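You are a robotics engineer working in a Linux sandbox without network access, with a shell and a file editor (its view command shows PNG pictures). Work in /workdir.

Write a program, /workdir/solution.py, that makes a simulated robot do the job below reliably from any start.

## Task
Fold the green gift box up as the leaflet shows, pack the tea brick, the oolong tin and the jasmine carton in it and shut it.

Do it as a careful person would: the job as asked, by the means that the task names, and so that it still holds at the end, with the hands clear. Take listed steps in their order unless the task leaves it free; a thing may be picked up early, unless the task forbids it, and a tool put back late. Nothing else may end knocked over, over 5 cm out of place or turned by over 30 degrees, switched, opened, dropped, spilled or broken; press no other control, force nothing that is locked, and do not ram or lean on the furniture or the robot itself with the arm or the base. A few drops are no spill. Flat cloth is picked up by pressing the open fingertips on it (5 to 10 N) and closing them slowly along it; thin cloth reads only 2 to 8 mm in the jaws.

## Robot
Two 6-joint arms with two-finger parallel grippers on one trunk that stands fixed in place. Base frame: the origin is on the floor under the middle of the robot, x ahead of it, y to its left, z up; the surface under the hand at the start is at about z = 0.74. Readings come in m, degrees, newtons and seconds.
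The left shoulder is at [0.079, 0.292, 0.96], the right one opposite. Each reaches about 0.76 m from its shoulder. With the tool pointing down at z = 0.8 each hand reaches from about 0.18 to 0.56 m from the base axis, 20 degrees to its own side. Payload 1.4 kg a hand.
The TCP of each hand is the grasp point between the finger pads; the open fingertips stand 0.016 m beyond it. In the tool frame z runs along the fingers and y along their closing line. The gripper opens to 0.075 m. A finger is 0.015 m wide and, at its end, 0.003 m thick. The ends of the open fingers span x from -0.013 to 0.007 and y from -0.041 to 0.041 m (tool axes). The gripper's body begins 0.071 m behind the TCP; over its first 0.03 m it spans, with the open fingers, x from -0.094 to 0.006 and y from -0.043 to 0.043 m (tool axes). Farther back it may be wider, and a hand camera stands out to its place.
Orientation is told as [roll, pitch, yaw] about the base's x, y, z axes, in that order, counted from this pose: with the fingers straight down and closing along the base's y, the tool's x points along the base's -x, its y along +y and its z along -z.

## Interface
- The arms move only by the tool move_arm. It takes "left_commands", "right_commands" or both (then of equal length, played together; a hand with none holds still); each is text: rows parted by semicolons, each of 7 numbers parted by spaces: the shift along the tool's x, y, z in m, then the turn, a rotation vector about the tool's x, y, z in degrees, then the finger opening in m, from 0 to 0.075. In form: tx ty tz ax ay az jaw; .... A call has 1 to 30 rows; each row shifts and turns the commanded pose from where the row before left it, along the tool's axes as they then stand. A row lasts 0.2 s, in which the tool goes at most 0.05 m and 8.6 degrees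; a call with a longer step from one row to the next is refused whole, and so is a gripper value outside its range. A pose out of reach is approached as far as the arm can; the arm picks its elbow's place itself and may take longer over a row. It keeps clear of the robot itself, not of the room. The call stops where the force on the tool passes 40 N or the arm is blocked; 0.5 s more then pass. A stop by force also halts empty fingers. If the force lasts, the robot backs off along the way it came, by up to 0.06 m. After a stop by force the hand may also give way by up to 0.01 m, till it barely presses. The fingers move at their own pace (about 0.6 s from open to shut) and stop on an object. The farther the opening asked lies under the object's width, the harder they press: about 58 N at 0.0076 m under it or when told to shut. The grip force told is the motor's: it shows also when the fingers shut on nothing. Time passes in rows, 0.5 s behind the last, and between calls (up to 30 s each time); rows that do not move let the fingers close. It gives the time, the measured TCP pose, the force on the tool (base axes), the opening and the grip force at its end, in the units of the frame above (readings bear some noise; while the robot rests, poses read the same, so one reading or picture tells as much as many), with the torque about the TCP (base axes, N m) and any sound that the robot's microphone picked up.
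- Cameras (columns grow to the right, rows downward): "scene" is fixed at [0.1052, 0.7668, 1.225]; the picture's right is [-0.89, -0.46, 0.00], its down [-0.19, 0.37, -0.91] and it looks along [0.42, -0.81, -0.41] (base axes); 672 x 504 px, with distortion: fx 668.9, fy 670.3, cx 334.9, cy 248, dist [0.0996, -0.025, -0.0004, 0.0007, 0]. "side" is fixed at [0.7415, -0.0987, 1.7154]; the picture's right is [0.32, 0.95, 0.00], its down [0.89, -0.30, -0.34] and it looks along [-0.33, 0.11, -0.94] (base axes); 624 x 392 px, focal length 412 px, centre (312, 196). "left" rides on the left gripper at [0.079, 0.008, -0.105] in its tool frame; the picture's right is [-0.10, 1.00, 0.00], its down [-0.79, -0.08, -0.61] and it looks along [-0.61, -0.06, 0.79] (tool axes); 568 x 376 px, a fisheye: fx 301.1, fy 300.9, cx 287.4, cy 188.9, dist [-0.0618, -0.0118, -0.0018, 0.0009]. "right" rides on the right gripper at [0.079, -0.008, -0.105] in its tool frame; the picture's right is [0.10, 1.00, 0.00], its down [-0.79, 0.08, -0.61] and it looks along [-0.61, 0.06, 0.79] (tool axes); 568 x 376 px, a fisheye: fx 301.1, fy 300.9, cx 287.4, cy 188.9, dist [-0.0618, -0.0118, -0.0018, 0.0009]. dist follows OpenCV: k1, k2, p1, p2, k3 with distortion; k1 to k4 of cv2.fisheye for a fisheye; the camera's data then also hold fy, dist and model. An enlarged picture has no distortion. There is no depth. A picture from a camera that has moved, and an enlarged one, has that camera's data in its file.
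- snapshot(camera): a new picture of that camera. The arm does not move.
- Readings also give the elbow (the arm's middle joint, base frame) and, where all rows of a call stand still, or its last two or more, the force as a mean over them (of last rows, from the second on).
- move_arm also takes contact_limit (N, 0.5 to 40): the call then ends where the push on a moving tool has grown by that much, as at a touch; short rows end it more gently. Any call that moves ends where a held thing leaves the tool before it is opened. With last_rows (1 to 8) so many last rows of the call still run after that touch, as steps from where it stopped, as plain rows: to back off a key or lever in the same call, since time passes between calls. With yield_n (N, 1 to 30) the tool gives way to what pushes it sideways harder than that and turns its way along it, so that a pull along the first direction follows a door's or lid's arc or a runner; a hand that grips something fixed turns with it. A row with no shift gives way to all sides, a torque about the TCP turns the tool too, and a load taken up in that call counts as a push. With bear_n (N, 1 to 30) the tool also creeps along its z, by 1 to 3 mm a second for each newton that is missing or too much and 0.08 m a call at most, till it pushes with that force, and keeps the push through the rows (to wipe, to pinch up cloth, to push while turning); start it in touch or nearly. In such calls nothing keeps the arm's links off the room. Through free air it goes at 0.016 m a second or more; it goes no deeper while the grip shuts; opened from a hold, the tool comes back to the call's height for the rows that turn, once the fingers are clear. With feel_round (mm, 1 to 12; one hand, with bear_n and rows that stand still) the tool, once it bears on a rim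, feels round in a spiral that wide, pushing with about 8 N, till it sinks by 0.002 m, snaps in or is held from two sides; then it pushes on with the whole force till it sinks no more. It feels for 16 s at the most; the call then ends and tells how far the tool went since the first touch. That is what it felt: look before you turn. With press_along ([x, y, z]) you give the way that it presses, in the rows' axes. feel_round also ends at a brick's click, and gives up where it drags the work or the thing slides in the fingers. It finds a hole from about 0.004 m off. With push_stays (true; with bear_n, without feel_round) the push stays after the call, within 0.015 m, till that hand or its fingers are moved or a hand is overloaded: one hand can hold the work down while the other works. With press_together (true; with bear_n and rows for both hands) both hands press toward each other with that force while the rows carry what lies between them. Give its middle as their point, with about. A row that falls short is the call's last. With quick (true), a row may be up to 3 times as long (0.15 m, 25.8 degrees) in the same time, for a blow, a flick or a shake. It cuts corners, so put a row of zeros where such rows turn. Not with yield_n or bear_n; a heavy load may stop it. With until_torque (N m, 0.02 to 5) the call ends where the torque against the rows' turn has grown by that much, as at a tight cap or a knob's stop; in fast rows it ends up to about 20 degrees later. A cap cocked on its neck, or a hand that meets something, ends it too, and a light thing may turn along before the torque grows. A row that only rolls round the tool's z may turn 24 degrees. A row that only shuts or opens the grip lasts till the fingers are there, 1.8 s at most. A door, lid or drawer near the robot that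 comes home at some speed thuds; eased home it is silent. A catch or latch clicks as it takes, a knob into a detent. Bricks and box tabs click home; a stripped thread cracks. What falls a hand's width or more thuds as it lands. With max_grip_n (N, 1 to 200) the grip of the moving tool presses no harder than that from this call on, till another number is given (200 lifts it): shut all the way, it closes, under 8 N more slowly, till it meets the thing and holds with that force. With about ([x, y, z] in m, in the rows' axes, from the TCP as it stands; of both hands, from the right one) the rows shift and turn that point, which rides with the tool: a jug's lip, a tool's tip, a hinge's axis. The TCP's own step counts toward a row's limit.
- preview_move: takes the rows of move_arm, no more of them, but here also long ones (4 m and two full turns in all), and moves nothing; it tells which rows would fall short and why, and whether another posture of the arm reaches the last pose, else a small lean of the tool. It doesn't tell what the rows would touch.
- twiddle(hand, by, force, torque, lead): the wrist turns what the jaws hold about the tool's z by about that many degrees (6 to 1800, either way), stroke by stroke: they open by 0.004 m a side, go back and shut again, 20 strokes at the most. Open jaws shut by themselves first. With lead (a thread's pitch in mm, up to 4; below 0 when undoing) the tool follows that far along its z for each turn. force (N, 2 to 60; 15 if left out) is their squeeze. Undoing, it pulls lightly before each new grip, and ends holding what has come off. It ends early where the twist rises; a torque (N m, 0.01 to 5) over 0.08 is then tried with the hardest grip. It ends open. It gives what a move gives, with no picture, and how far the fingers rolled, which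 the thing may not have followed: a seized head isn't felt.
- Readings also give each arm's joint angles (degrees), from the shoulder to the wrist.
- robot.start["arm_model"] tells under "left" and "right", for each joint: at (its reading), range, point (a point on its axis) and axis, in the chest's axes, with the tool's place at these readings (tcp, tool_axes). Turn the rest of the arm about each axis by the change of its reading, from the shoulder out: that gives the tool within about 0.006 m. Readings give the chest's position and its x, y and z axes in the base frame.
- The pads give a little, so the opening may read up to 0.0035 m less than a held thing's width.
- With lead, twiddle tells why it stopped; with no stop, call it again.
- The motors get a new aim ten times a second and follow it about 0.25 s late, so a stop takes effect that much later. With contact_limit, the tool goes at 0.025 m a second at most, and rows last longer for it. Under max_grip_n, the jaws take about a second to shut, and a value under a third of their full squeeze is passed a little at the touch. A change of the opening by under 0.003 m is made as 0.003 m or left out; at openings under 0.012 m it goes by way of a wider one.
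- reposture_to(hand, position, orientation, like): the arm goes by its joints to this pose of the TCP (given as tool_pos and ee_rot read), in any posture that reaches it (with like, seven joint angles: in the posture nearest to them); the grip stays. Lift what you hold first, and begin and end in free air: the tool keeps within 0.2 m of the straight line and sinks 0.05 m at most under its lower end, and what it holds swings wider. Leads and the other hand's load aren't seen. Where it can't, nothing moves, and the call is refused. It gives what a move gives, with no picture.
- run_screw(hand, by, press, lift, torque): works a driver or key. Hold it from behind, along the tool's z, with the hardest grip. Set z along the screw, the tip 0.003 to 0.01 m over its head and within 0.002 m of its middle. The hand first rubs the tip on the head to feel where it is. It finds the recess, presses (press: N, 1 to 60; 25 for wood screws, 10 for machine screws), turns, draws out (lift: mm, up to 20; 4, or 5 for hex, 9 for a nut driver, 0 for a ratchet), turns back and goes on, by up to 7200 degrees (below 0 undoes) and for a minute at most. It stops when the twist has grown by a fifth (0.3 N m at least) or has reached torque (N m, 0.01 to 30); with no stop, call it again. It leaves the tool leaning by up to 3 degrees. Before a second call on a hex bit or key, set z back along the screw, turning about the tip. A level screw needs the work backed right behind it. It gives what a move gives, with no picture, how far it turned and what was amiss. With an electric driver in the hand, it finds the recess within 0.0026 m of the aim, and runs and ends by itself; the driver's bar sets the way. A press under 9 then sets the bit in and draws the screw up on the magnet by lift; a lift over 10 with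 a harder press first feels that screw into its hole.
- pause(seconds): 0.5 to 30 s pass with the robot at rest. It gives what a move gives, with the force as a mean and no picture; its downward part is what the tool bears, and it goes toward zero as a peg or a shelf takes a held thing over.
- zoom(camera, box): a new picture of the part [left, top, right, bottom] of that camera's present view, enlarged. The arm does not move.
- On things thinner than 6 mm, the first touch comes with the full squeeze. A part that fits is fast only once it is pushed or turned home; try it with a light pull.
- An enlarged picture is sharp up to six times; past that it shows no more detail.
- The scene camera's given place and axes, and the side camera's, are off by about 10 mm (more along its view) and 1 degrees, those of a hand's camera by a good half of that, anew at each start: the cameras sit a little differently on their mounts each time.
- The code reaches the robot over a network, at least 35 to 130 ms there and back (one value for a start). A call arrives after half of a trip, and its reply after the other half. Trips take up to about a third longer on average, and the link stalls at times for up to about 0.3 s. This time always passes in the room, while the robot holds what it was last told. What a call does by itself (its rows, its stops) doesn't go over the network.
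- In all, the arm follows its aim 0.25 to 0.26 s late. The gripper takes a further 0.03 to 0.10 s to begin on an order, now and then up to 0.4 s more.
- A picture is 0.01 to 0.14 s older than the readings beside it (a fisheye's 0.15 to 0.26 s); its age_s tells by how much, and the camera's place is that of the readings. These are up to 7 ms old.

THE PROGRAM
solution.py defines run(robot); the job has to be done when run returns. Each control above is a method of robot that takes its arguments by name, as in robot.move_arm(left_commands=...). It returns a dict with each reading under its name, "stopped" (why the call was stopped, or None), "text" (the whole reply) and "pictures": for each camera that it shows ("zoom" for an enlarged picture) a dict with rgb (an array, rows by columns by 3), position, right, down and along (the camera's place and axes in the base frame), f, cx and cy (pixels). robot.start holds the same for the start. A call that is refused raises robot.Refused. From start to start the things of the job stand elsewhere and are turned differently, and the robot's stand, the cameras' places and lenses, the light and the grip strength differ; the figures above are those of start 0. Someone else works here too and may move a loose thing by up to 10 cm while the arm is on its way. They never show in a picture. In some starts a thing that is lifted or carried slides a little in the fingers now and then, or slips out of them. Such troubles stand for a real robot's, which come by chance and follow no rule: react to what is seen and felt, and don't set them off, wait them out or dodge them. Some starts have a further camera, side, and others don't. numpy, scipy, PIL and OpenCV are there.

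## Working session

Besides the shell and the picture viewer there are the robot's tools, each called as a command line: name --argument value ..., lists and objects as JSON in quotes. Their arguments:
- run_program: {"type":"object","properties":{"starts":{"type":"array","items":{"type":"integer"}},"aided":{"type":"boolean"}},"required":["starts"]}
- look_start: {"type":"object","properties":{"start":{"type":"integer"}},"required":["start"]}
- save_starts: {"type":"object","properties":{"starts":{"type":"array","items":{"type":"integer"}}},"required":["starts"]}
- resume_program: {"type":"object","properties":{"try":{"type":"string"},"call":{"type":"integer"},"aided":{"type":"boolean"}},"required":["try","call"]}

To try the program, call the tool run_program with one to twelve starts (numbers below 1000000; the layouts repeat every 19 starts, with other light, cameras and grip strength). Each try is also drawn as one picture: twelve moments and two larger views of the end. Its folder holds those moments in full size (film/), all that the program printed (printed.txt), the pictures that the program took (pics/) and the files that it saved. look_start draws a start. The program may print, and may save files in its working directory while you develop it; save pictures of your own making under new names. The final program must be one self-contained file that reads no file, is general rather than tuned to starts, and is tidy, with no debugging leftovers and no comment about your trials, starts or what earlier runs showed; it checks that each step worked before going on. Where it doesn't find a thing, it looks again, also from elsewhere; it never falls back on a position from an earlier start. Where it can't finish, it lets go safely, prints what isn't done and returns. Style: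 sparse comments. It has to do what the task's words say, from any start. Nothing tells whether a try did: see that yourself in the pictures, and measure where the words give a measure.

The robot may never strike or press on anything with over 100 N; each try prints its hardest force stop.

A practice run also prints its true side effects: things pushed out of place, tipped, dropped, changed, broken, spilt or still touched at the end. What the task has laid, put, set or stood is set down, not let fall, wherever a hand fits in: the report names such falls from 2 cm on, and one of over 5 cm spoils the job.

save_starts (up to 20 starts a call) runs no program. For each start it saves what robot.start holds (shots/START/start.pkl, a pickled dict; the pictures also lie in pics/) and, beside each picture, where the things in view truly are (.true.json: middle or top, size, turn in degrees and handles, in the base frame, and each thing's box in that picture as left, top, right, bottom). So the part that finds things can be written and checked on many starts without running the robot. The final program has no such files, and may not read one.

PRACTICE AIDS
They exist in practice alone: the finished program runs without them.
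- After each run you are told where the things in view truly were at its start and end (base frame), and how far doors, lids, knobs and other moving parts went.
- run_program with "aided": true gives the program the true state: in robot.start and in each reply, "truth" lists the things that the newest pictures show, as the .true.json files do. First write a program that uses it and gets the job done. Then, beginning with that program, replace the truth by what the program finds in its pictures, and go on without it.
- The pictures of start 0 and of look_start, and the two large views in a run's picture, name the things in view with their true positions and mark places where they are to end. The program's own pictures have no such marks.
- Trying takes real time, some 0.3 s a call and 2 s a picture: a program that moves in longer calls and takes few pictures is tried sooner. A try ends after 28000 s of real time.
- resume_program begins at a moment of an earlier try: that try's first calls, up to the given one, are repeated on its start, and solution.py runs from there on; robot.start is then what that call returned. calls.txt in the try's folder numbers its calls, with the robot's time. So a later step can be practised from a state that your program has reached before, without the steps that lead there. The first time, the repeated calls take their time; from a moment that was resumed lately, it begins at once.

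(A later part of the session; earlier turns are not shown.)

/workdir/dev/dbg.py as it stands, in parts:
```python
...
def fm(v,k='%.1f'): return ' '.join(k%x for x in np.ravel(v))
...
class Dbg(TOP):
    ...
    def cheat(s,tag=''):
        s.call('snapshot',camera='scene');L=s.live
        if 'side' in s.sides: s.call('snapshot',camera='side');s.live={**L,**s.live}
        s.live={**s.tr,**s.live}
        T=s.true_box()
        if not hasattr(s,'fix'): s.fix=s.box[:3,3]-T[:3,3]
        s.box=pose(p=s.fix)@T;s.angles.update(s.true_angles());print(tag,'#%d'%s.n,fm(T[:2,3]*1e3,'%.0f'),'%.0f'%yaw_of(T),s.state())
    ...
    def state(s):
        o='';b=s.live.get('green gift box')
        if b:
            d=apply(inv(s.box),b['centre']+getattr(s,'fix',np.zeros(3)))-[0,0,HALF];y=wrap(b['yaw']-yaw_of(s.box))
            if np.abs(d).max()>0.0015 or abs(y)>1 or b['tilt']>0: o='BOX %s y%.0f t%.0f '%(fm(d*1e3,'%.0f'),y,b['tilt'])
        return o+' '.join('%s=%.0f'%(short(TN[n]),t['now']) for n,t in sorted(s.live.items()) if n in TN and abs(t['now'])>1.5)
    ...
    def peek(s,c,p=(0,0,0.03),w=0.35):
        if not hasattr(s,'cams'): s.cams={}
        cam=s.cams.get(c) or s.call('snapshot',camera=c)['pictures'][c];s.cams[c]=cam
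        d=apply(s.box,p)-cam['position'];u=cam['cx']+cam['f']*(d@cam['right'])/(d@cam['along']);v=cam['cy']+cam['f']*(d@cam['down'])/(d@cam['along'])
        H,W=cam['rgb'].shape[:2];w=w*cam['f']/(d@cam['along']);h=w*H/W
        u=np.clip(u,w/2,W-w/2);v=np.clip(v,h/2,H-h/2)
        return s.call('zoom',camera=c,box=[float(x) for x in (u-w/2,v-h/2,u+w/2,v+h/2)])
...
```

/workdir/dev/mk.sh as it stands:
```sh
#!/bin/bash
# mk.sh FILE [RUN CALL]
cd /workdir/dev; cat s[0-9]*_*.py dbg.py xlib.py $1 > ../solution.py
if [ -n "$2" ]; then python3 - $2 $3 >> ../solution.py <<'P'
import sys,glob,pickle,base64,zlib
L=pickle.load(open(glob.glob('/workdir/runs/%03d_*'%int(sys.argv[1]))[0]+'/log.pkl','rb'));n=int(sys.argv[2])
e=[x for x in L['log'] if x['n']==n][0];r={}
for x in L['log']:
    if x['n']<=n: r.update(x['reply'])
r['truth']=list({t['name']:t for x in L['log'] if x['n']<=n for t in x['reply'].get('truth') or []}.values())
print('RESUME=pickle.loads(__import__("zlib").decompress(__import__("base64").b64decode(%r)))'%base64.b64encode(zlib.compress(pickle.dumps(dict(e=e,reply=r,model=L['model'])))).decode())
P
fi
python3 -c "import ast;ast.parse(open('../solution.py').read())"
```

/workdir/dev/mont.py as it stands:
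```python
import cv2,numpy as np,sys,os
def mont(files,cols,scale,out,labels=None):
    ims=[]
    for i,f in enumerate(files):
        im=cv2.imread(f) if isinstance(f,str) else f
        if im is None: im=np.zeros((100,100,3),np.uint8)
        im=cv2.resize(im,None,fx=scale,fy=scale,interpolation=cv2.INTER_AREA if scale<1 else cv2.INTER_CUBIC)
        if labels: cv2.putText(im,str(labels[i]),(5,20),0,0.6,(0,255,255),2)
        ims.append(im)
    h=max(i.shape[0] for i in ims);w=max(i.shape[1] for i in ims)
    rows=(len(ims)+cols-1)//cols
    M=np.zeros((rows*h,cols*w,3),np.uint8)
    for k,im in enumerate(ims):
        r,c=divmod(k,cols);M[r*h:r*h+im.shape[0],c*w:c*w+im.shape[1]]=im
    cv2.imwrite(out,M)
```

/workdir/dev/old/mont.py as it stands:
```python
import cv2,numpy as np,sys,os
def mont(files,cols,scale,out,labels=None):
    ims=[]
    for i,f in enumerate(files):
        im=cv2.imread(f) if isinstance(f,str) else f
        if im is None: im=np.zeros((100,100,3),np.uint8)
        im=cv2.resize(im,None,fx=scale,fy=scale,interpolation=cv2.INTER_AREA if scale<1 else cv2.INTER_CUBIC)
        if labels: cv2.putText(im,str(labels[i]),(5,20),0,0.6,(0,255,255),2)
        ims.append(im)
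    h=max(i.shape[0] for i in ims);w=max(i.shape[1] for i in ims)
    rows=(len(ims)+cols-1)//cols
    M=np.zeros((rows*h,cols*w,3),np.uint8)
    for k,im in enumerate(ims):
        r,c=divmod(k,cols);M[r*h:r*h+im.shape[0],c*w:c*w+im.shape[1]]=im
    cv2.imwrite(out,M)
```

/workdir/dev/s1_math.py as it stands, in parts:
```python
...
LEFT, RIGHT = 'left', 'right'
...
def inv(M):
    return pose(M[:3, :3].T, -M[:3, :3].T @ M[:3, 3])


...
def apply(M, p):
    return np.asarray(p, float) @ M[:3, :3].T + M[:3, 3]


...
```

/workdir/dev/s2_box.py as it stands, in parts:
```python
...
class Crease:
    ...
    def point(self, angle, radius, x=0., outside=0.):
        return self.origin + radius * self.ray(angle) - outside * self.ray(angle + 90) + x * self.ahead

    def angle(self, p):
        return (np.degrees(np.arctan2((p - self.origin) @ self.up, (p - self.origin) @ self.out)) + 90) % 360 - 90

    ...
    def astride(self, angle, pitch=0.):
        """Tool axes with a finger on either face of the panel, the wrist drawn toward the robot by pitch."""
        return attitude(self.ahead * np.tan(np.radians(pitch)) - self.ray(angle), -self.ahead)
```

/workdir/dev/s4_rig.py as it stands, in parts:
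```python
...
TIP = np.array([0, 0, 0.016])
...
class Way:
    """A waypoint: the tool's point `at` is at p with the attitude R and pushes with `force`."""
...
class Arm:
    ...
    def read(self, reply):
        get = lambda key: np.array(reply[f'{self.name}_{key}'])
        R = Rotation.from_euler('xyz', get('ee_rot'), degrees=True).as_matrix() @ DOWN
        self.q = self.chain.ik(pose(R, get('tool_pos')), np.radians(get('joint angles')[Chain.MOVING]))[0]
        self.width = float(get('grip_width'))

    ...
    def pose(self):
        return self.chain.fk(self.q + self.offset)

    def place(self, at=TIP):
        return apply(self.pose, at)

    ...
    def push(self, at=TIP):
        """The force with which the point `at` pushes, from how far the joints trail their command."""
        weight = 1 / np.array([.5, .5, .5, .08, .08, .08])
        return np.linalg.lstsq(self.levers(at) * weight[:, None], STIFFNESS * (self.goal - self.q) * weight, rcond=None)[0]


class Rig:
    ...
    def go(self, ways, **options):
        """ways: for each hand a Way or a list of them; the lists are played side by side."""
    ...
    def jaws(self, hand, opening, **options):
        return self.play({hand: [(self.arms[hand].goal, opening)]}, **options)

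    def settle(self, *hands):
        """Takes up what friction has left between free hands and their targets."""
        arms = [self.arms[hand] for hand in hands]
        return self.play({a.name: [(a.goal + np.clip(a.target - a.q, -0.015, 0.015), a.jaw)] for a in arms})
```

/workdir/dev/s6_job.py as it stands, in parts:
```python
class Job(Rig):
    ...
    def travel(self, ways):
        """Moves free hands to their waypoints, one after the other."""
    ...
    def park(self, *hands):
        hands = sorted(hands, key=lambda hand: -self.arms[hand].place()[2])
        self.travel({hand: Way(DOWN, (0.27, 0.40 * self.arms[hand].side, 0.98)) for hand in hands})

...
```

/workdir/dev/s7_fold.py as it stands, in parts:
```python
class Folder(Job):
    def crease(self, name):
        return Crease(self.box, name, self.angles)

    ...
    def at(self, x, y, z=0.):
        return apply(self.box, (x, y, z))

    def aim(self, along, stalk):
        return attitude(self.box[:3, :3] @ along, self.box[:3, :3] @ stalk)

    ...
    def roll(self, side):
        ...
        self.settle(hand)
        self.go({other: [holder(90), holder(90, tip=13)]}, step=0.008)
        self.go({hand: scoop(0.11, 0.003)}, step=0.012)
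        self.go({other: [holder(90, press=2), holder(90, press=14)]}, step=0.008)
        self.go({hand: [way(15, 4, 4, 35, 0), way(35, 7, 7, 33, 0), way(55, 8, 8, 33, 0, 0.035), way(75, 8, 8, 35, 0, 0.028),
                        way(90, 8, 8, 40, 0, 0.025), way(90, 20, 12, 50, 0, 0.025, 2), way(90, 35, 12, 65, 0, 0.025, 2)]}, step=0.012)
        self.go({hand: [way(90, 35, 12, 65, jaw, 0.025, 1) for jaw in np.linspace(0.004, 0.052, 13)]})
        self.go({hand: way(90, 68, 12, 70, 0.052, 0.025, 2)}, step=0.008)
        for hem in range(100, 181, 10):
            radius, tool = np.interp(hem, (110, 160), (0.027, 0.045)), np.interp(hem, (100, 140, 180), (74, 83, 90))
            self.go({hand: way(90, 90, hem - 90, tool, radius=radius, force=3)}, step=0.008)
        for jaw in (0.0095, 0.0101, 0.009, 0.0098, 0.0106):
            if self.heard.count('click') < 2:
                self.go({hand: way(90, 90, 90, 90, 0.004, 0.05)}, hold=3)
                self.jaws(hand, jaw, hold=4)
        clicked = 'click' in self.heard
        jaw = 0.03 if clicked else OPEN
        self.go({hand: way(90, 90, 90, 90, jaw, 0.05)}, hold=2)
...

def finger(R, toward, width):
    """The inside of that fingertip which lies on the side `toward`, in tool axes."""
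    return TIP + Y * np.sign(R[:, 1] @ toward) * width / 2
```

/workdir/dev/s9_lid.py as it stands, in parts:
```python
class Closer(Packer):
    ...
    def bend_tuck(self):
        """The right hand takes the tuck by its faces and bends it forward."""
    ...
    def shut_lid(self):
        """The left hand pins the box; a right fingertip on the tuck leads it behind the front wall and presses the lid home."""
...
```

View /workdir/view/a.png

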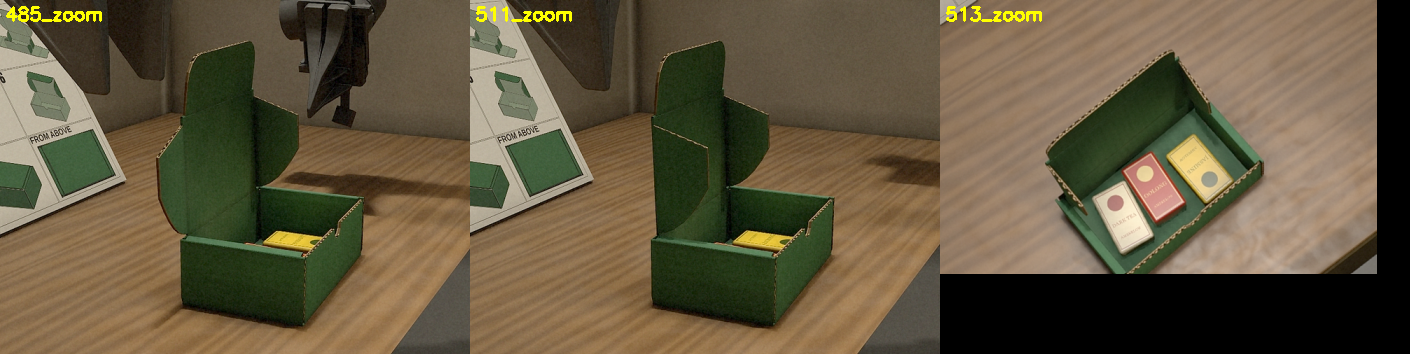

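```bash
cd /workdir/dev; cat > x8.py <<'P'
def main(b):
    a=b.arms[LEFT];b.heard=''
    def rep(t):
        T=b.tr;r=b.log[-1]['reply'];print(t,'w %.1f F %.1f'%(1e3*a.width,r['left_finger_force']),[T['left '+k]['now'] for k in ('outer wall','wall top','inner wall')],fm(1e3*apply(inv(b.box),a.place()),'%.0f'),fm(a.push(),'%.0f'),b.heard.count('click'))
    R,p=a.pose[:3,:3],a.place()
    b.jaws(LEFT,0.008,hold=3);rep('ease')
    for f in (10,15,20):
        b.go({LEFT:Way(R,p-0.01*Z,-f*Z)},step=0.006);rep(f)
P
./mk.sh x8.py 60 347
```

```text
(no output)
```

resume_program --try "060_start1" --call 347 --aided true

```text
start 1: the program ran to its end; ended at 627 s after 4 calls; force stops 0; side effects: gift box front is still touched; gift box left side is still touched; gift box left inner is still touched; picture: runs/061_start1/film.png
truly, at the start (base frame, m): green gift box middle [0.416, -0.169, 0.741], turned 175.0 degrees; tea brick middle [0.422, 0.198, 0.75], turned -94.0 degrees; green gift box inside top [0.415, -0.173, 0.743], turned 175.0 degrees; oolong tin middle [0.396, 0.279, 0.751], turned -149.0 degrees; jasmine carton middle [0.462, -0.5, 0.751], turned 97.0 degrees; green gift box right back ear middle [0.296, -0.241, 0.741], turned to 0.0 degrees (shut 90.0, open 0.0); green gift box right outer wall middle [0.294, -0.159, 0.741], turned to -0.0 degrees (shut 90.0, open 0.0); green gift box back wall middle [0.409, -0.252, 0.741], turned to -0.0 degrees (shut 90.0, open 0.0); green gift box right lid wing middle [0.299, -0.325, 0.741], turned to 0.0 degrees (shut 90.0, open 0.0); green gift box right wall top middle [0.261, -0.156, 0.741], turned to 0.0 degrees (shut 90.0, open 0.0); green gift box right inner wall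 middle [0.23, -0.153, 0.741], turned to 0.0 degrees (shut 90.0, open 0.0); green gift box lid middle [0.402, -0.333, 0.741], turned to -0.0 degrees (shut 90.0, open 0.0); green gift box right front ear middle [0.309, -0.078, 0.741], turned to -0.0 degrees (shut 90.0, open 0.0); green gift box front wall middle [0.423, -0.087, 0.741], turned to 0.0 degrees (shut 90.0, open 0.0); green gift box tuck flap middle [0.395, -0.41, 0.741], turned to -0.0 degrees (shut 90.0, open 0.0); green gift box left back ear middle [0.522, -0.26, 0.741], turned to 0.0 degrees (shut 90.0, open 0.0)
truly, at the end (base frame, m): green gift box middle [0.375, 0.004, 0.741], turned -89.0 degrees; tea brick middle [0.362, 0.412, 0.75], turned -89.0 degrees; green gift box inside top [0.379, 0.004, 0.743], turned -89.0 degrees; oolong tin middle [0.461, 0.412, 0.751], turned -89.0 degrees; jasmine carton middle [0.462, -0.5, 0.751], turned 97.0 degrees; green gift box left front ear middle [0.343, 0.093, 0.769], turned to 89.5 degrees (shut 90.0, open 0.0); green gift box left inner wall middle [0.373, 0.091, 0.773], turned to 110.4 degrees (shut 90.0, open 0.0); green gift box left outer wall middle [0.373, 0.097, 0.771], turned to 90.0 degrees (shut 90.0, open 0.0); green gift box left wall top middle [0.373, 0.093, 0.801], turned to 69.7 degrees (shut 90.0, open 0.0); green gift box front wall middle [0.321, 0.002, 0.77], turned to 90.2 degrees (shut 90.0, open 0.0); green gift box left back ear middle [0.403, 0.094, 0.769], turned to 89.5 degrees (shut 90.0, open 0.0); green gift box right inner wall middle [0.376, -0.083, 0.772], turned to 97.0 degrees (shut 90.0, open 0.0); green gift box right wall top middle [0.376, -0.087, 0.8], turned to 82.2 degrees (shut 90.0, open 0.0); green gift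 box right outer wall middle [0.376, -0.09, 0.771], turned to 89.6 degrees (shut 90.0, open 0.0); green gift box right back ear middle [0.406, -0.086, 0.769], turned to 89.5 degrees (shut 90.0, open 0.0); green gift box left lid wing middle [0.424, 0.108, 0.853], turned to 1.2 degrees (shut 90.0, open 0.0)
truly, parts that move: green gift box right back ear turns from 90 (shut) to 0 (open) degrees: 0 at the start, 0 to 89.5 on the way, 89.5 at the end; green gift box right outer wall turns from 90 (shut) to 0 (open) degrees: -0 at the start, -0 to 89.6 on the way, 89.6 at the end; green gift box back wall turns from 90 (shut) to 0 (open) degrees: -0 at the start, -0 to 90.9 on the way, 90.9 at the end; green gift box right lid wing turns from 90 (shut) to 0 (open) degrees: 0 at the start, 0 to 1.3 on the way, 1.3 at the end; green gift box right wall top turns from 90 (shut) to 0 (open) degrees: 0 at the start, 0 to 82.2 on the way, 82.2 at the end; green gift box right inner wall turns from 90 (shut) to 0 (open) degrees: 0 at the start, 0 to 97.1 on the way, 97 at the end; green gift box lid turns from 90 (shut) to 0 (open) degrees: -0 at the start, -0 to 3.4 on the way, 1.1 at the end; green gift box right front ear turns from 90 (shut) to 0 (open) degrees: -0 at the start, -0 to -0 on the way, -0 at the end
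ease w 8.7 F 41.5 [90.0, 69.1, 111.0] -87 -20 19 2 -1 -7 0
10 w 8.4 F 41.1 [90.0, 69.5, 110.6] -88 -21 18 2 -1 -18 0
15 w 8.4 F 41.2 [90.0, 69.5, 110.6] -89 -21 17 2 -1 -23 0
20 w 8.4 F 41.0 [90.0, 69.7, 110.4] -90 -24 16 2 -1 -27 0
```

```bash
cd /workdir/dev; cat > x8.py <<'P'
def main(b):
    a=b.arms[LEFT];b.heard=''
    def rep(t):
        T=b.tr;r=b.log[-1]['reply'];print(t,'w %.1f F %.1f'%(1e3*a.width,r['left_finger_force']),[T['left '+k]['now'] for k in ('outer wall','wall top','inner wall')],fm(1e3*apply(inv(b.box),a.place()),'%.0f'),fm(a.push(),'%.0f'),b.heard.count('click'))
    R,p=a.pose[:3,:3],a.place()
    b.jaws(LEFT,0.0125,hold=3);rep('ease')
    b.go({LEFT:Way(R,p+0.012*Z)},step=0.006);rep('up')
    b.jaws(LEFT,0,hold=5,max_grip_n=10);rep('light')
    for f in (0,5,10,15):
        b.go({LEFT:Way(R,p-0.006*Z,-f*Z)},step=0.006);rep(f)
P
./mk.sh x8.py 60 347
```

```text
(no output)
```

resume_program --try "060_start1" --call 347 --aided true

```text
start 1: the program ran to its end; ended at 632 s after 7 calls; force stops 0; side effects: gift box front is still touched; gift box left side is still touched; gift box left inner is still touched; picture: runs/062_start1/film.png
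truly, at the start (base frame, m): green gift box middle [0.416, -0.169, 0.741], turned 175.0 degrees; tea brick middle [0.422, 0.198, 0.75], turned -94.0 degrees; green gift box inside top [0.415, -0.173, 0.743], turned 175.0 degrees; oolong tin middle [0.396, 0.279, 0.751], turned -149.0 degrees; jasmine carton middle [0.462, -0.5, 0.751], turned 97.0 degrees; green gift box right back ear middle [0.296, -0.241, 0.741], turned to 0.0 degrees (shut 90.0, open 0.0); green gift box right outer wall middle [0.294, -0.159, 0.741], turned to -0.0 degrees (shut 90.0, open 0.0); green gift box back wall middle [0.409, -0.252, 0.741], turned to -0.0 degrees (shut 90.0, open 0.0); green gift box right lid wing middle [0.299, -0.325, 0.741], turned to 0.0 degrees (shut 90.0, open 0.0); green gift box right wall top middle [0.261, -0.156, 0.741], turned to 0.0 degrees (shut 90.0, open 0.0); green gift box right inner wall middle [0.23, -0.153, 0.741], turned to 0.0 degrees (shut 90.0, open 0.0); green gift box lid middle [0.402, -0.333, 0.741], turned to -0.0 degrees (shut 90.0, open 0.0); green gift box right front ear middle [0.309, -0.078, 0.741], turned to -0.0 degrees (shut 90.0, open 0.0); green gift box front wall middle [0.423, -0.087, 0.741], turned to 0.0 degrees (shut 90.0, open 0.0); green gift box tuck flap middle [0.395, -0.41, 0.741], turned to -0.0 degrees (shut 90.0, open 0.0); green gift box left back ear middle [0.522, -0.26, 0.741], turned to 0.0 degrees (shut 90.0, open 0.0)
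truly, at the end (base frame, m): green gift box middle [0.375, 0.004, 0.741], turned -89.0 degrees; tea brick middle [0.362, 0.412, 0.75], turned -89.0 degrees; green gift box inside top [0.379, 0.004, 0.743], turned -89.0 degrees; oolong tin middle [0.461, 0.412, 0.751], turned -89.0 degrees; jasmine carton middle [0.462, -0.5, 0.751], turned 97.0 degrees; green gift box left front ear middle [0.342, 0.093, 0.769], turned to 89.6 degrees (shut 90.0, open 0.0); green gift box left inner wall middle [0.373, 0.091, 0.773], turned to 110.7 degrees (shut 90.0, open 0.0); green gift box left outer wall middle [0.373, 0.097, 0.771], turned to 90.0 degrees (shut 90.0, open 0.0); green gift box left wall top middle [0.373, 0.094, 0.801], turned to 69.4 degrees (shut 90.0, open 0.0); green gift box front wall middle [0.321, 0.003, 0.77], turned to 90.1 degrees (shut 90.0, open 0.0); green gift box left back ear middle [0.403, 0.094, 0.769], turned to 89.6 degrees (shut 90.0, open 0.0); green gift box right inner wall middle [0.376, -0.083, 0.772], turned to 97.0 degrees (shut 90.0, open 0.0); green gift box right wall top middle [0.376, -0.087, 0.8], turned to 82.2 degrees (shut 90.0, open 0.0); green gift box right outer wall middle [0.376, -0.09, 0.771], turned to 89.6 degrees (shut 90.0, open 0.0); green gift box left lid wing middle [0.424, 0.108, 0.853], turned to 1.2 degrees (shut 90.0, open 0.0); green gift box back wall middle [0.428, 0.005, 0.771], turned to 90.7 degrees (shut 90.0, open 0.0)
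truly, parts that move: green gift box right back ear turns from 90 (shut) to 0 (open) degrees: 0 at the start, 0 to 0 on the way, 0 at the end; green gift box right outer wall turns from 90 (shut) to 0 (open) degrees: -0 at the start, -0 to 89.6 on the way, 89.6 at the end; green gift box back wall turns from 90 (shut) to 0 (open) degrees: -0 at the start, -0 to 90.7 on the way, 90.7 at the end; green gift box right lid wing turns from 90 (shut) to 0 (open) degrees: 0 at the start, 0 to 1.3 on the way, 1.3 at the end; green gift box right wall top turns from 90 (shut) to 0 (open) degrees: 0 at the start, 0 to 82.2 on the way, 82.2 at the end; green gift box right inner wall turns from 90 (shut) to 0 (open) degrees: 0 at the start, 0 to 97 on the way, 97 at the end; green gift box lid turns from 90 (shut) to 0 (open) degrees: -0 at the start, -0 to -0 on the way, -0 at the end; green gift box right front ear turns from 90 (shut) to 0 (open) degrees: -0 at the start, -0 to -0 on the way, -0 at the end
ease w 12.5 F 0.1 [89.7, 69.7, 107.1] -87 -19 19 2 -1 -7 0
up w 12.5 F 0.0 [89.7, 69.7, 107.1] -87 -21 27 -1 0 3 0
light w 10.3 F 6.1 [89.8, 69.5, 108.0] -87 -21 27 -1 0 3 0
0 w 8.7 F 26.9 [90.1, 67.7, 112.2] -88 -21 26 3 -2 -11 0
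5 w 8.7 F 26.7 [90.1, 67.8, 112.2] -88 -21 25 3 -2 -16 0
10 w 8.7 F 26.1 [90.1, 68.0, 112.0] -89 -21 25 3 -2 -20 0
15 w 8.7 F 27.3 [90.0, 69.3, 110.7] -89 -22 24 3 -1 -25 0
```

```bash
cd /workdir/dev; cat > x8.py <<'P'
def main(b):
    a=b.arms[LEFT];b.heard=''
    def rep(t):
        T=b.tr;r=b.log[-1]['reply'];print(t,'w %.1f F %.1f'%(1e3*a.width,r['left_finger_force']),[T['left '+k]['now'] for k in ('outer wall','wall top','inner wall')],fm(1e3*apply(inv(b.box),a.place()),'%.0f'),fm(a.push(),'%.0f'),b.heard.count('click'),b.state()[:22],'tool %.1f'%b.crease(('outer',-1)).angle(b.crease(('outer',-1)).origin-a.pose[:3,2]))
    c=b.crease(('outer',-1))
    def way(tool,z,jaw,f=0): return Way(c.astride(tool,20),c.point(90,z,-0.02,-0.003)+(0.04-z)*np.tan(np.radians(tool-90))*c.out,-f*Z,jaw)
    rep('start')
    b.go({LEFT:way(90,0.022,0.018)},hold=2);rep('open')
    b.go({LEFT:way(99,0.022,0.018)},hold=2);rep('tilt')
    for j in (0.0145,0.011,0.0075,0.004):
        b.go({LEFT:way(99,0.022,j)},hold=2);rep(j)
        b.go({LEFT:way(99,0.018,j,12)},hold=1);rep('down')
        if 'click' in b.heard: break
P
./mk.sh x8.py 60 347
```

```text
(no output)
```

resume_program --try "060_start1" --call 347 --aided true

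```text
start 1: the program crashed; ended at 621 s after 0 calls; force stops 0; side effects: gift box front is still touched; gift box left side is still touched; gift box left inner is still touched; picture: runs/063_start1/film.png
truly, at the start (base frame, m): green gift box middle [0.416, -0.169, 0.741], turned 175.0 degrees; tea brick middle [0.422, 0.198, 0.75], turned -94.0 degrees; green gift box inside top [0.415, -0.173, 0.743], turned 175.0 degrees; oolong tin middle [0.396, 0.279, 0.751], turned -149.0 degrees; jasmine carton middle [0.462, -0.5, 0.751], turned 97.0 degrees; green gift box right back ear middle [0.296, -0.241, 0.741], turned to 0.0 degrees (shut 90.0, open 0.0); green gift box right outer wall middle [0.294, -0.159, 0.741], turned to -0.0 degrees (shut 90.0, open 0.0); green gift box back wall middle [0.409, -0.252, 0.741], turned to -0.0 degrees (shut 90.0, open 0.0); green gift box right lid wing middle [0.299, -0.325, 0.741], turned to 0.0 degrees (shut 90.0, open 0.0); green gift box right wall top middle [0.261, -0.156, 0.741], turned to 0.0 degrees (shut 90.0, open 0.0); green gift box right inner wall middle [0.23, -0.153, 0.741], turned to 0.0 degrees (shut 90.0, open 0.0); green gift box lid middle [0.402, -0.333, 0.741], turned to -0.0 degrees (shut 90.0, open 0.0); green gift box right front ear middle [0.309, -0.078, 0.741], turned to -0.0 degrees (shut 90.0, open 0.0); green gift box front wall middle [0.423, -0.087, 0.741], turned to 0.0 degrees (shut 90.0, open 0.0); green gift box tuck flap middle [0.395, -0.41, 0.741], turned to -0.0 degrees (shut 90.0, open 0.0); green gift box left back ear middle [0.522, -0.26, 0.741], turned to 0.0 degrees (shut 90.0, open 0.0)
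truly, at the end (base frame, m): green gift box middle [0.375, 0.004, 0.742], turned -89.0 degrees; tea brick middle [0.362, 0.412, 0.75], turned -89.0 degrees; green gift box inside top [0.379, 0.004, 0.743], turned -89.0 degrees; oolong tin middle [0.461, 0.412, 0.751], turned -89.0 degrees; jasmine carton middle [0.462, -0.5, 0.751], turned 97.0 degrees; green gift box left front ear middle [0.343, 0.093, 0.769], turned to 89.5 degrees (shut 90.0, open 0.0); green gift box left inner wall middle [0.373, 0.091, 0.773], turned to 111.0 degrees (shut 90.0, open 0.0); green gift box left outer wall middle [0.373, 0.097, 0.771], turned to 90.0 degrees (shut 90.0, open 0.0); green gift box left wall top middle [0.373, 0.094, 0.801], turned to 69.0 degrees (shut 90.0, open 0.0); green gift box front wall middle [0.321, 0.003, 0.77], turned to 90.3 degrees (shut 90.0, open 0.0); green gift box left back ear middle [0.403, 0.094, 0.769], turned to 89.5 degrees (shut 90.0, open 0.0); green gift box right inner wall middle [0.376, -0.083, 0.772], turned to 97.0 degrees (shut 90.0, open 0.0); green gift box right wall top middle [0.376, -0.087, 0.8], turned to 82.2 degrees (shut 90.0, open 0.0); green gift box right outer wall middle [0.376, -0.09, 0.771], turned to 89.6 degrees (shut 90.0, open 0.0); green gift box left lid wing middle [0.424, 0.108, 0.853], turned to 1.2 degrees (shut 90.0, open 0.0); green gift box back wall middle [0.428, 0.005, 0.771], turned to 90.7 degrees (shut 90.0, open 0.0)
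truly, parts that move: green gift box right back ear turns from 90 (shut) to 0 (open) degrees: 0 at the start, 0 to 0 on the way, 0 at the end; green gift box right outer wall turns from 90 (shut) to 0 (open) degrees: -0 at the start, -0 to 89.6 on the way, 89.6 at the end; green gift box back wall turns from 90 (shut) to 0 (open) degrees: -0 at the start, -0 to 90.7 on the way, 90.7 at the end; green gift box right lid wing turns from 90 (shut) to 0 (open) degrees: 0 at the start, 0 to 1.3 on the way, 1.3 at the end; green gift box right wall top turns from 90 (shut) to 0 (open) degrees: 0 at the start, 0 to 82.2 on the way, 82.2 at the end; green gift box right inner wall turns from 90 (shut) to 0 (open) degrees: 0 at the start, 0 to 97 on the way, 97 at the end; green gift box lid turns from 90 (shut) to 0 (open) degrees: -0 at the start, -0 to -0 on the way, -0 at the end; green gift box right front ear turns from 90 (shut) to 0 (open) degrees: -0 at the start, -0 to -0 on the way, -0 at the end
Traceback (most recent call last):
  File "solution.py", line 1104, in run
    try: main(b)
         ~~~~^^^
  File "solution.py", line 1118, in main
    rep('start')
    ~~~^^^^^^^^^
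  File "solution.py", line 1115, in rep
    T=b.tr;r=b.log[-1]['reply'];print(t,'w %.1f F %.1f'%(1e3*a.width,r['left_finger_force']),[T['left '+k]['now'] for k in ('outer wall','wall top','inner wall')],fm(1e3*apply(inv(b.box),a.place()),'%.0f'),fm(a.push(),'%.0f'),b.heard.count('click'),b.state()[:22],'tool %.1f'%b.crease(('outer',-1)).angle(b.crease(('outer',-1)).origin-a.pose[:3,2]))
             ~~~~~^^^^
IndexError: list index out of range
```

```bash
cd /workdir/dev; sed -i "/rep('start')/d" x8.py; ./mk.sh x8.py 60 347; cat dry.py
```

```text
# dry run of solution.py on a kinematic stand-in: finds python errors and unreachable poses
import sys,pickle,numpy as np,io,contextlib,os
os.chdir('/tmp');G={};exec(open('/workdir/solution.py').read(),G);globals().update({k:v for k,v in G.items() if not k.startswith('__')})
S=pickle.load(open('/workdir/shots/1/start.pkl','rb'))
class Fake:
    class Refused(Exception): pass
    def __init__(s):
        s.start=dict(S);R=G['RESUME']
        if R: s.start.update(R['reply']);s.start['arm_model']=R['model']
        s.a={h:Arm(h,s.start) for h in (LEFT,RIGHT)}
        if R:
            for h in s.a: s.a[h].q=R['e']['arms'][h]['goal']
        s.M={h:a.chain.fk(a.q) for h,a in s.a.items()}
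    def reply(s,text=''):
        r=dict(text=text,stopped=None,pictures={})
        for h,a in s.a.items():
            M=a.chain.fk(a.q);r[h+'_tool_pos']=M[:3,3];r[h+'_ee_rot']=Rotation.from_matrix(M[:3,:3]@DOWN).as_euler('xyz',degrees=True)
            r[h+'_joint angles']=np.insert(np.degrees(a.q),2,0);r[h+'_grip_width']=a.width;r[h+'_finger_force']=10;r[h+'_contact_force']=[0,0,0]
        return r
    def move_arm(s,left_commands=None,right_commands=None,**k):
        t=''
        for h,c in ((LEFT,left_commands),(RIGHT,right_commands)):
            for row in (c or '').split(';') if c else []:
                v=np.array(row.split(),float);assert 0<=v[6]<=.075 and np.linalg.norm(v[:3])<=.05 and np.linalg.norm(v[3:6])<=8.6,v
                s.M[h]=s.M[h]@twist(np.r_[v[:3],np.radians(v[3:6])]);a=s.a[h];a.q,m=a.chain.ik(s.M[h],a.q);a.width=max(v[6],.039 if k.get("max_grip_n")==35 else .003)
                if m>1e-3: t=h+' hand out of reach';s.M[h]=a.chain.fk(a.q)
        return s.reply(t)
    def snapshot(s,camera): return {**s.reply(),'pictures':{camera:S['pictures'][camera]}}
    def zoom(s,camera,box): return {**s.reply(),'pictures':{'zoom':S['pictures']['scene']}}
    def pause(s,seconds): return s.reply()
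class A(dict):
    def __missing__(s,k): return float(sys.argv[1]) if len(sys.argv)>1 else 40.
G['Dbg'].true_angles=lambda s:A();G['Dbg'].true_box=lambda s:s.box
buf=io.StringIO()
try:
    with contextlib.redirect_stdout(buf): G['run'](Fake())
finally:
    L=buf.getvalue().split('\n');bad=[i for i,l in enumerate(L) if 'GIVEUP' in l or 'TEXT' in l]
    print('dry: %d lines'%len(L),[L[max(i-1,0)][:60]+' >> '+L[i][:150] for i in bad[:4]])
```

resume_program --try "060_start1" --call 347 --aided true

```text
start 1: the program ran to its end; ended at 636 s after 11 calls; force stops 0; side effects: gift box front is still touched; gift box left side is still touched; gift box left inner is still touched; picture: runs/064_start1/film.png
truly, at the start (base frame, m): green gift box middle [0.416, -0.169, 0.741], turned 175.0 degrees; tea brick middle [0.422, 0.198, 0.75], turned -94.0 degrees; green gift box inside top [0.415, -0.173, 0.743], turned 175.0 degrees; oolong tin middle [0.396, 0.279, 0.751], turned -149.0 degrees; jasmine carton middle [0.462, -0.5, 0.751], turned 97.0 degrees; green gift box right back ear middle [0.296, -0.241, 0.741], turned to 0.0 degrees (shut 90.0, open 0.0); green gift box right outer wall middle [0.294, -0.159, 0.741], turned to -0.0 degrees (shut 90.0, open 0.0); green gift box back wall middle [0.409, -0.252, 0.741], turned to -0.0 degrees (shut 90.0, open 0.0); green gift box right lid wing middle [0.299, -0.325, 0.741], turned to 0.0 degrees (shut 90.0, open 0.0); green gift box right wall top middle [0.261, -0.156, 0.741], turned to 0.0 degrees (shut 90.0, open 0.0); green gift box right inner wall middle [0.23, -0.153, 0.741], turned to 0.0 degrees (shut 90.0, open 0.0); green gift box lid middle [0.402, -0.333, 0.741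], turned to -0.0 degrees (shut 90.0, open 0.0); green gift box right front ear middle [0.309, -0.078, 0.741], turned to -0.0 degrees (shut 90.0, open 0.0); green gift box front wall middle [0.423, -0.087, 0.741], turned to 0.0 degrees (shut 90.0, open 0.0); green gift box tuck flap middle [0.395, -0.41, 0.741], turned to -0.0 degrees (shut 90.0, open 0.0); green gift box left back ear middle [0.522, -0.26, 0.741], turned to 0.0 degrees (shut 90.0, open 0.0)
truly, at the end (base frame, m): green gift box middle [0.375, 0.002, 0.745], turned -89.0 degrees; tea brick middle [0.362, 0.412, 0.75], turned -89.0 degrees; green gift box inside top [0.379, 0.002, 0.746], turned -89.0 degrees; oolong tin middle [0.461, 0.412, 0.751], turned -89.0 degrees; jasmine carton middle [0.462, -0.5, 0.751], turned 97.0 degrees; green gift box left front ear middle [0.343, 0.09, 0.775], turned to 89.9 degrees (shut 90.0, open 0.0); green gift box left outer wall middle [0.373, 0.094, 0.777], turned to 90.4 degrees (shut 90.0, open 0.0); green gift box left inner wall middle [0.374, 0.088, 0.779], turned to 108.2 degrees (shut 90.0, open 0.0); green gift box left wall top middle [0.373, 0.089, 0.807], turned to 72.0 degrees (shut 90.0, open 0.0); green gift box front wall middle [0.321, 0.0, 0.773], turned to 90.0 degrees (shut 90.0, open 0.0); green gift box left back ear middle [0.403, 0.092, 0.775], turned to 89.9 degrees (shut 90.0, open 0.0); green gift box right inner wall middle [0.377, -0.085, 0.772], turned to 97.0 degrees (shut 90.0, open 0.0); green gift box right wall top middle [0.377, -0.09, 0.8], turned to 82.2 degrees (shut 90.0, open 0.0); green gift box right outer wall middle [0.377, -0.092, 0.771], turned to 89.6 degrees (shut 90.0, open 0.0); green gift box back wall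 middle [0.429, 0.002, 0.774], turned to 90.6 degrees (shut 90.0, open 0.0); green gift box left lid wing middle [0.427, 0.103, 0.859], turned to 1.2 degrees (shut 90.0, open 0.0)
truly, parts that move: green gift box right back ear turns from 90 (shut) to 0 (open) degrees: 0 at the start, 0 to 0 on the way, 0 at the end; green gift box right outer wall turns from 90 (shut) to 0 (open) degrees: -0 at the start, -0 to 89.6 on the way, 89.6 at the end; green gift box back wall turns from 90 (shut) to 0 (open) degrees: -0 at the start, -0 to 90.7 on the way, 90.6 at the end; green gift box right lid wing turns from 90 (shut) to 0 (open) degrees: 0 at the start, 0 to 1.3 on the way, 1.3 at the end; green gift box right wall top turns from 90 (shut) to 0 (open) degrees: 0 at the start, 0 to 82.2 on the way, 82.2 at the end; green gift box right inner wall turns from 90 (shut) to 0 (open) degrees: 0 at the start, 0 to 97 on the way, 97 at the end; green gift box lid turns from 90 (shut) to 0 (open) degrees: -0 at the start, -0 to -0 on the way, -0 at the end; green gift box right front ear turns from 90 (shut) to 0 (open) degrees: -0 at the start, -0 to -0 on the way, -0 at the end
open w 17.9 F 0.5 [89.3, 72.0, 99.9] -87 -19 20 -1 1 3 0 BOX 2 2 1 y0 t0 back=9 tool 89.6
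TEXT #349 ['the left forearm leant on something, up to 6 N']
tilt w 17.9 F 2.2 [89.2, 74.0, 97.6] -86 -19 24 0 1 0 0 BOX 2 2 1 y0 t0 back=9 tool 97.0
TEXT #350 ['the left forearm leant on something, up to 4 N']
0.0145 w 14.8 F 0.7 [89.8, 69.7, 107.5] -88 -19 24 0 1 -0 0 BOX 3 2 1 y0 t0 back=9 tool 97.7
TEXT #351 ['the left forearm leant on something, up to 5 N']
down w 14.4 F 0.0 [89.7, 79.1, 101.2] -90 -26 7 -1 1 -4 0 BOX 3 2 1 y0 t0 back=9 tool 98.0
TEXT #352 ['stopped in row 4 (left hand): the held thing left the tool; the commanded pose is now the measured one']
0.011 w 8.7 F 60.0 [90.4, 71.6, 108.5] -86 -22 17 0 2 5 0 BOX 4 3 5 y0 t3 back=9 tool 96.7
down w 9.1 F 60.0 [90.4, 71.9, 108.2] -86 -24 14 0 2 -8 0 BOX 4 3 4 y0 t2 back=9 tool 96.4
0.0075 w 9.9 F 16.0 [90.4, 72.5, 107.7] -87 -24 15 -0 2 5 0 BOX 4 3 4 y0 t2 back=9 tool 96.9
down w 9.9 F 18.1 [90.4, 73.4, 106.8] -87 -25 12 -0 2 -8 0 BOX 4 2 3 y0 t2 back=9 tool 96.8
0.004 w 9.1 F 60.0 [90.4, 71.9, 108.3] -86 -24 15 -0 2 6 0 BOX 4 3 4 y0 t2 back=9 tool 96.5
down w 9.1 F 59.9 [90.4, 72.0, 108.2] -87 -25 13 0 2 -8 0 BOX 4 2 4 y0 t2 back=9 tool 96.4
```

```bash
cd /workdir/dev; cat /workdir/runs/064_start1/trace.txt | cut -c1-200; python3 - <<'P'
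import glob,cv2
from mont import *
f=sorted(glob.glob('/workdir/runs/064_start1/film/*.png'));print(f)
P
```

```text
#348 main:1118 l -87 -19 20 f -1 -1 3 g18 | BOX 2 2 1 y0 t0 back=91 front=90 Lfe=90 Linn=100 Lout=89 Ltop=72 Rinn=97 Rout=90 Rtop=82
#349 main:1119 l -86 -19 24 f -1 0 0 g18 | BOX 2 2 1 y0 t0 back=91 front=90 Lfe=89 Linn=98 Lout=89 Ltop=74 Rinn=97 Rout=90 Rtop=82
#350 main:1121 l -88 -19 24 f -1 0 -0 g15 | BOX 3 2 1 y0 t0 back=91 front=90 Lfe=90 Linn=108 Lout=90 Ltop=70 Rinn=97 Rout=90 Rtop=82
#351 main:1122 l -90 -26 7 f -1 -1 -4 g14 | BOX 3 2 1 y0 t0 back=91 front=90 Lfe=90 Linn=101 Lout=90 Ltop=79 Rinn=97 Rout=90 Rtop=82
#353 play:469 l -86 -22 17 f -2 0 5 g9 r 53 -54 30 f -1 0 -15 g2 | BOX 4 3 5 y0 t3 back=91 front=90 Lfe=90 Linn=108 Lout=90 Ltop=72 Rinn=97 Rout=90 Rtop=82
#353 main:1121 l -86 -22 17 f -2 0 5 g9 | BOX 4 3 5 y0 t3 back=91 front=90 Lfe=90 Linn=108 Lout=90 Ltop=72 Rinn=97 Rout=90 Rtop=82
#354 main:1122 l -86 -24 14 f -2 0 -8 g9 | BOX 4 3 4 y0 t2 back=91 front=90 Lfe=90 Linn=108 Lout=90 Ltop=72 Rinn=97 Rout=90 Rtop=82
#355 main:1121 l -87 -24 15 f -2 -0 5 g10 | BOX 4 3 4 y0 t2 back=91 front=90 Lfe=90 Linn=108 Lout=90 Ltop=72 Rinn=97 Rout=90 Rtop=82
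#356 main:1122 l -87 -25 12 f -2 -0 -8 g10 | BOX 4 2 3 y0 t2 back=91 front=90 Lfe=90 Linn=107 Lout=90 Ltop=73 Rinn=97 Rout=90 Rtop=82
#357 main:1121 l -86 -24 15 f -2 -0 6 g9 | BOX 4 3 4 y0 t2 back=91 front=90 Lfe=90 Linn=108 Lout=90 Ltop=72 Rinn=97 Rout=90 Rtop=82
#358 main:1122 l -87 -25 13 f -2 0 -8 g9 | BOX 4 2 4 y0 t2 back=91 front=90 Lfe=90 Linn=108 Lout=90 Ltop=72 Rinn=97 Rout=90 Rtop=82
['/workdir/runs/064_start1/film/00_620s.png', '/workdir/runs/064_start1/film/01_620s.png', '/workdir/runs/064_start1/film/02_620s.png', '/workdir/runs/064_start1/film/03_620s.png', '/workdir/runs/064_start1/film/04_620s.png', '/workdir/runs/064_start1/film/05_620s.png', '/workdir/runs/064_start1/film/06_636s.png', '/workdir/runs/064_start1/film/07_636s.png', '/workdir/runs/064_start1/film/08_636s.png', '/workdir/runs/064_start1/film/09_636s.png', '/workdir/runs/064_start1/film/10_636s.png', '/workdir/runs/064_start1/film/11_636s.png']
```

View /workdir/runs/064_start1/film.png

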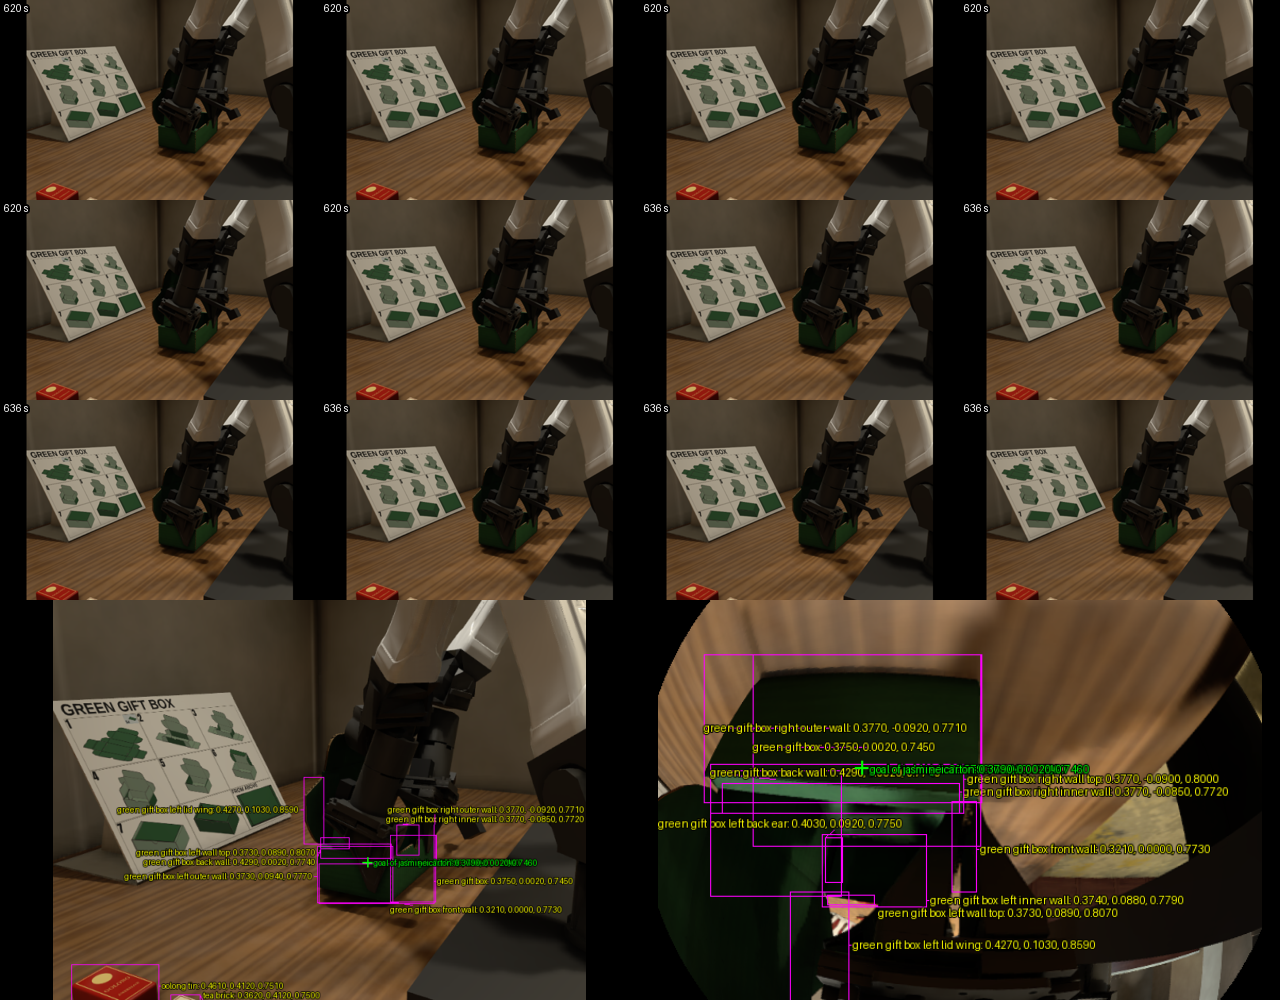

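```bash
cd /workdir/dev; python3 - <<'P'
s=open('s7_fold.py').read()
s=s.replace('''        for hem in range(100, 181, 10):
''','''        self.go({hand: way(90, 90, 8, 72, radius=0.02, force=3)}, step=0.008)
        self.go({hand: [way(90, top, 12, 74, radius=0.012, force=5) for top in (90, 105, 120)]}, step=0.005, hold=6)
        for hem in range(130, 181, 10):
''')
s=s.replace('''

def finger(R''','''
    def press_wall(self, side):
        """A fingertip on the rolled wall pushes its tabs down into the slots."""
        hand, R = RIGHT if side > 0 else LEFT, self.aim((0, 0.35, -1), side * X)
        way = lambda lift, press=0.: Way(R, self.at(side * 0.0875, -0.01, 0.062 + lift), -press * Z, 0, TIP + 0.001 * X)
        self.heard = ''
        self.travel({hand: way(0.05)})
        self.go({hand: way(0.006)})
        self.settle(hand)
        self.go({hand: [way(0, 3), way(0, 22)]}, step=0.008, hold=2)
        self.go({hand: [way(0), way(0.05)]}, step=0.015)
        return 'click' in self.heard


def finger(R''')
open('s7_fold.py','w').write(s)
P
cat > x8.py <<'P'
def main(b):
    b.cheat()
    print('press',b.press_wall(-1));b.park(LEFT);b.cheat('pressed')
    b.bend_tuck();b.cheat('tuck');b.peek('scene',(0,0.03,0.08),0.45)
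    b.shut_lid();b.park(LEFT,RIGHT);b.cheat('shut');b.peek('scene',(0,0.03,0.08),0.45);b.peek('side',(0,0.03,0.08),0.45)
P
./mk.sh x8.py 60 445; python3 dry.py 2>&1 | tail -3
```

```text
dry: 6 lines []
```

resume_program --try "060_start1" --call 445 --aided true

```text
start 1: the program ran to its end; ended at 876 s after 50 calls; force stops 0; side effects: none; picture: runs/065_start1/film.png
truly, at the start (base frame, m): green gift box middle [0.416, -0.169, 0.741], turned 175.0 degrees; tea brick middle [0.422, 0.198, 0.75], turned -94.0 degrees; green gift box inside top [0.415, -0.173, 0.743], turned 175.0 degrees; oolong tin middle [0.396, 0.279, 0.751], turned -149.0 degrees; jasmine carton middle [0.462, -0.5, 0.751], turned 97.0 degrees; green gift box right back ear middle [0.296, -0.241, 0.741], turned to 0.0 degrees (shut 90.0, open 0.0); green gift box right outer wall middle [0.294, -0.159, 0.741], turned to -0.0 degrees (shut 90.0, open 0.0); green gift box back wall middle [0.409, -0.252, 0.741], turned to -0.0 degrees (shut 90.0, open 0.0); green gift box right lid wing middle [0.299, -0.325, 0.741], turned to 0.0 degrees (shut 90.0, open 0.0); green gift box right wall top middle [0.261, -0.156, 0.741], turned to 0.0 degrees (shut 90.0, open 0.0); green gift box right inner wall middle [0.23, -0.153, 0.741], turned to 0.0 degrees (shut 90.0, open 0.0); green gift box lid middle [0.402, -0.333, 0.741], turned to -0.0 degrees (shut 90.0, open 0.0); green gift box right front ear middle [0.309, -0.078, 0.741], turned to -0.0 degrees (shut 90.0, open 0.0); green gift box front wall middle [0.423, -0.087, 0.741], turned to 0.0 degrees (shut 90.0, open 0.0); green gift box tuck flap middle [0.395, -0.41, 0.741], turned to -0.0 degrees (shut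 90.0, open 0.0); green gift box left back ear middle [0.522, -0.26, 0.741], turned to 0.0 degrees (shut 90.0, open 0.0)
truly, at the end (base frame, m): green gift box middle [0.414, 0.007, 0.741], turned -82.0 degrees; tea brick middle [0.412, 0.061, 0.753], turned -95.0 degrees; green gift box inside top [0.418, 0.008, 0.743], turned -82.0 degrees; oolong tin middle [0.423, 0.015, 0.754], turned -89.0 degrees; jasmine carton middle [0.411, -0.038, 0.754], turned 97.0 degrees; green gift box left lid wing middle [0.405, 0.088, 0.824], turned to 90.7 degrees (shut 90.0, open 0.0); green gift box left wall top middle [0.401, 0.097, 0.8], turned to 88.3 degrees (shut 90.0, open 0.0); green gift box right lid wing middle [0.428, -0.072, 0.825], turned to 94.0 degrees (shut 90.0, open 0.0); green gift box right wall top middle [0.428, -0.082, 0.8], turned to 82.4 degrees (shut 90.0, open 0.0); green gift box left front ear middle [0.371, 0.092, 0.769], turned to 89.5 degrees (shut 90.0, open 0.0); green gift box left outer wall middle [0.401, 0.1, 0.771], turned to 89.5 degrees (shut 90.0, open 0.0); green gift box left inner wall middle [0.402, 0.093, 0.771], turned to 91.0 degrees (shut 90.0, open 0.0); green gift box right outer wall middle [0.428, -0.085, 0.771], turned to 89.6 degrees (shut 90.0, open 0.0); green gift box right inner wall middle [0.427, -0.078, 0.772], turned to 96.8 degrees (shut 90.0, open 0.0); green gift box tuck flap middle [0.373, 0.001, 0.881], turned to 38.2 degrees (shut 90.0, open 0.0)
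truly, parts that move: green gift box right back ear turns from 90 (shut) to 0 (open) degrees: 0 at the start, 0 to 89.5 on the way, 89.5 at the end; green gift box right outer wall turns from 90 (shut) to 0 (open) degrees: -0 at the start, -0 to 89.6 on the way, 89.6 at the end; green gift box back wall turns from 90 (shut) to 0 (open) degrees: -0 at the start, -0 to 91.3 on the way, 90.4 at the end; green gift box right lid wing turns from 90 (shut) to 0 (open) degrees: 0 at the start, 0 to 159.2 on the way, 94 at the end; green gift box right wall top turns from 90 (shut) to 0 (open) degrees: 0 at the start, 0 to 82.4 on the way, 82.4 at the end; green gift box right inner wall turns from 90 (shut) to 0 (open) degrees: 0 at the start, 0 to 97 on the way, 96.8 at the end; green gift box lid turns from 90 (shut) to 0 (open) degrees: -0 at the start, -3.2 to 85.6 on the way, 41.9 at the end; green gift box right front ear turns from 90 (shut) to 0 (open) degrees: -0 at the start, -0 to -0 on the way, -0 at the end
 #447 365 -1 -86 back=89 front=90 Lbe=90 Lfe=90 Linn=101 Lwin=91 Lout=90 Ltop=78 Rbe=90 Rfe=90 Rinn=97 Rwin=94 Rout=90 Rtop=82 tuck=7
TEXT #451 ['heard: click, click']
press True
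pressed #455 365 -1 -86 back=89 front=90 Lbe=90 Lfe=90 Linn=91 Lwin=91 Lout=90 Ltop=88 Rbe=90 Rfe=90 Rinn=97 Rwin=94 Rout=90 Rtop=82 tuck=7
tuck #464 364 -2 -85 back=90 front=90 Lbe=90 Lfe=90 Linn=91 Lwin=91 Lout=90 Ltop=88 Rbe=90 Rfe=90 Rinn=97 Rwin=94 Rout=90 Rtop=82 tuck=39
shut #492 414 7 -82 back=90 front=90 Lbe=90 Lfe=90 Linn=91 Lwin=91 Lout=90 Ltop=88 lid=42 Rbe=90 Rfe=90 Rinn=97 Rwin=94 Rout=90 Rtop=82 tuck=38
```

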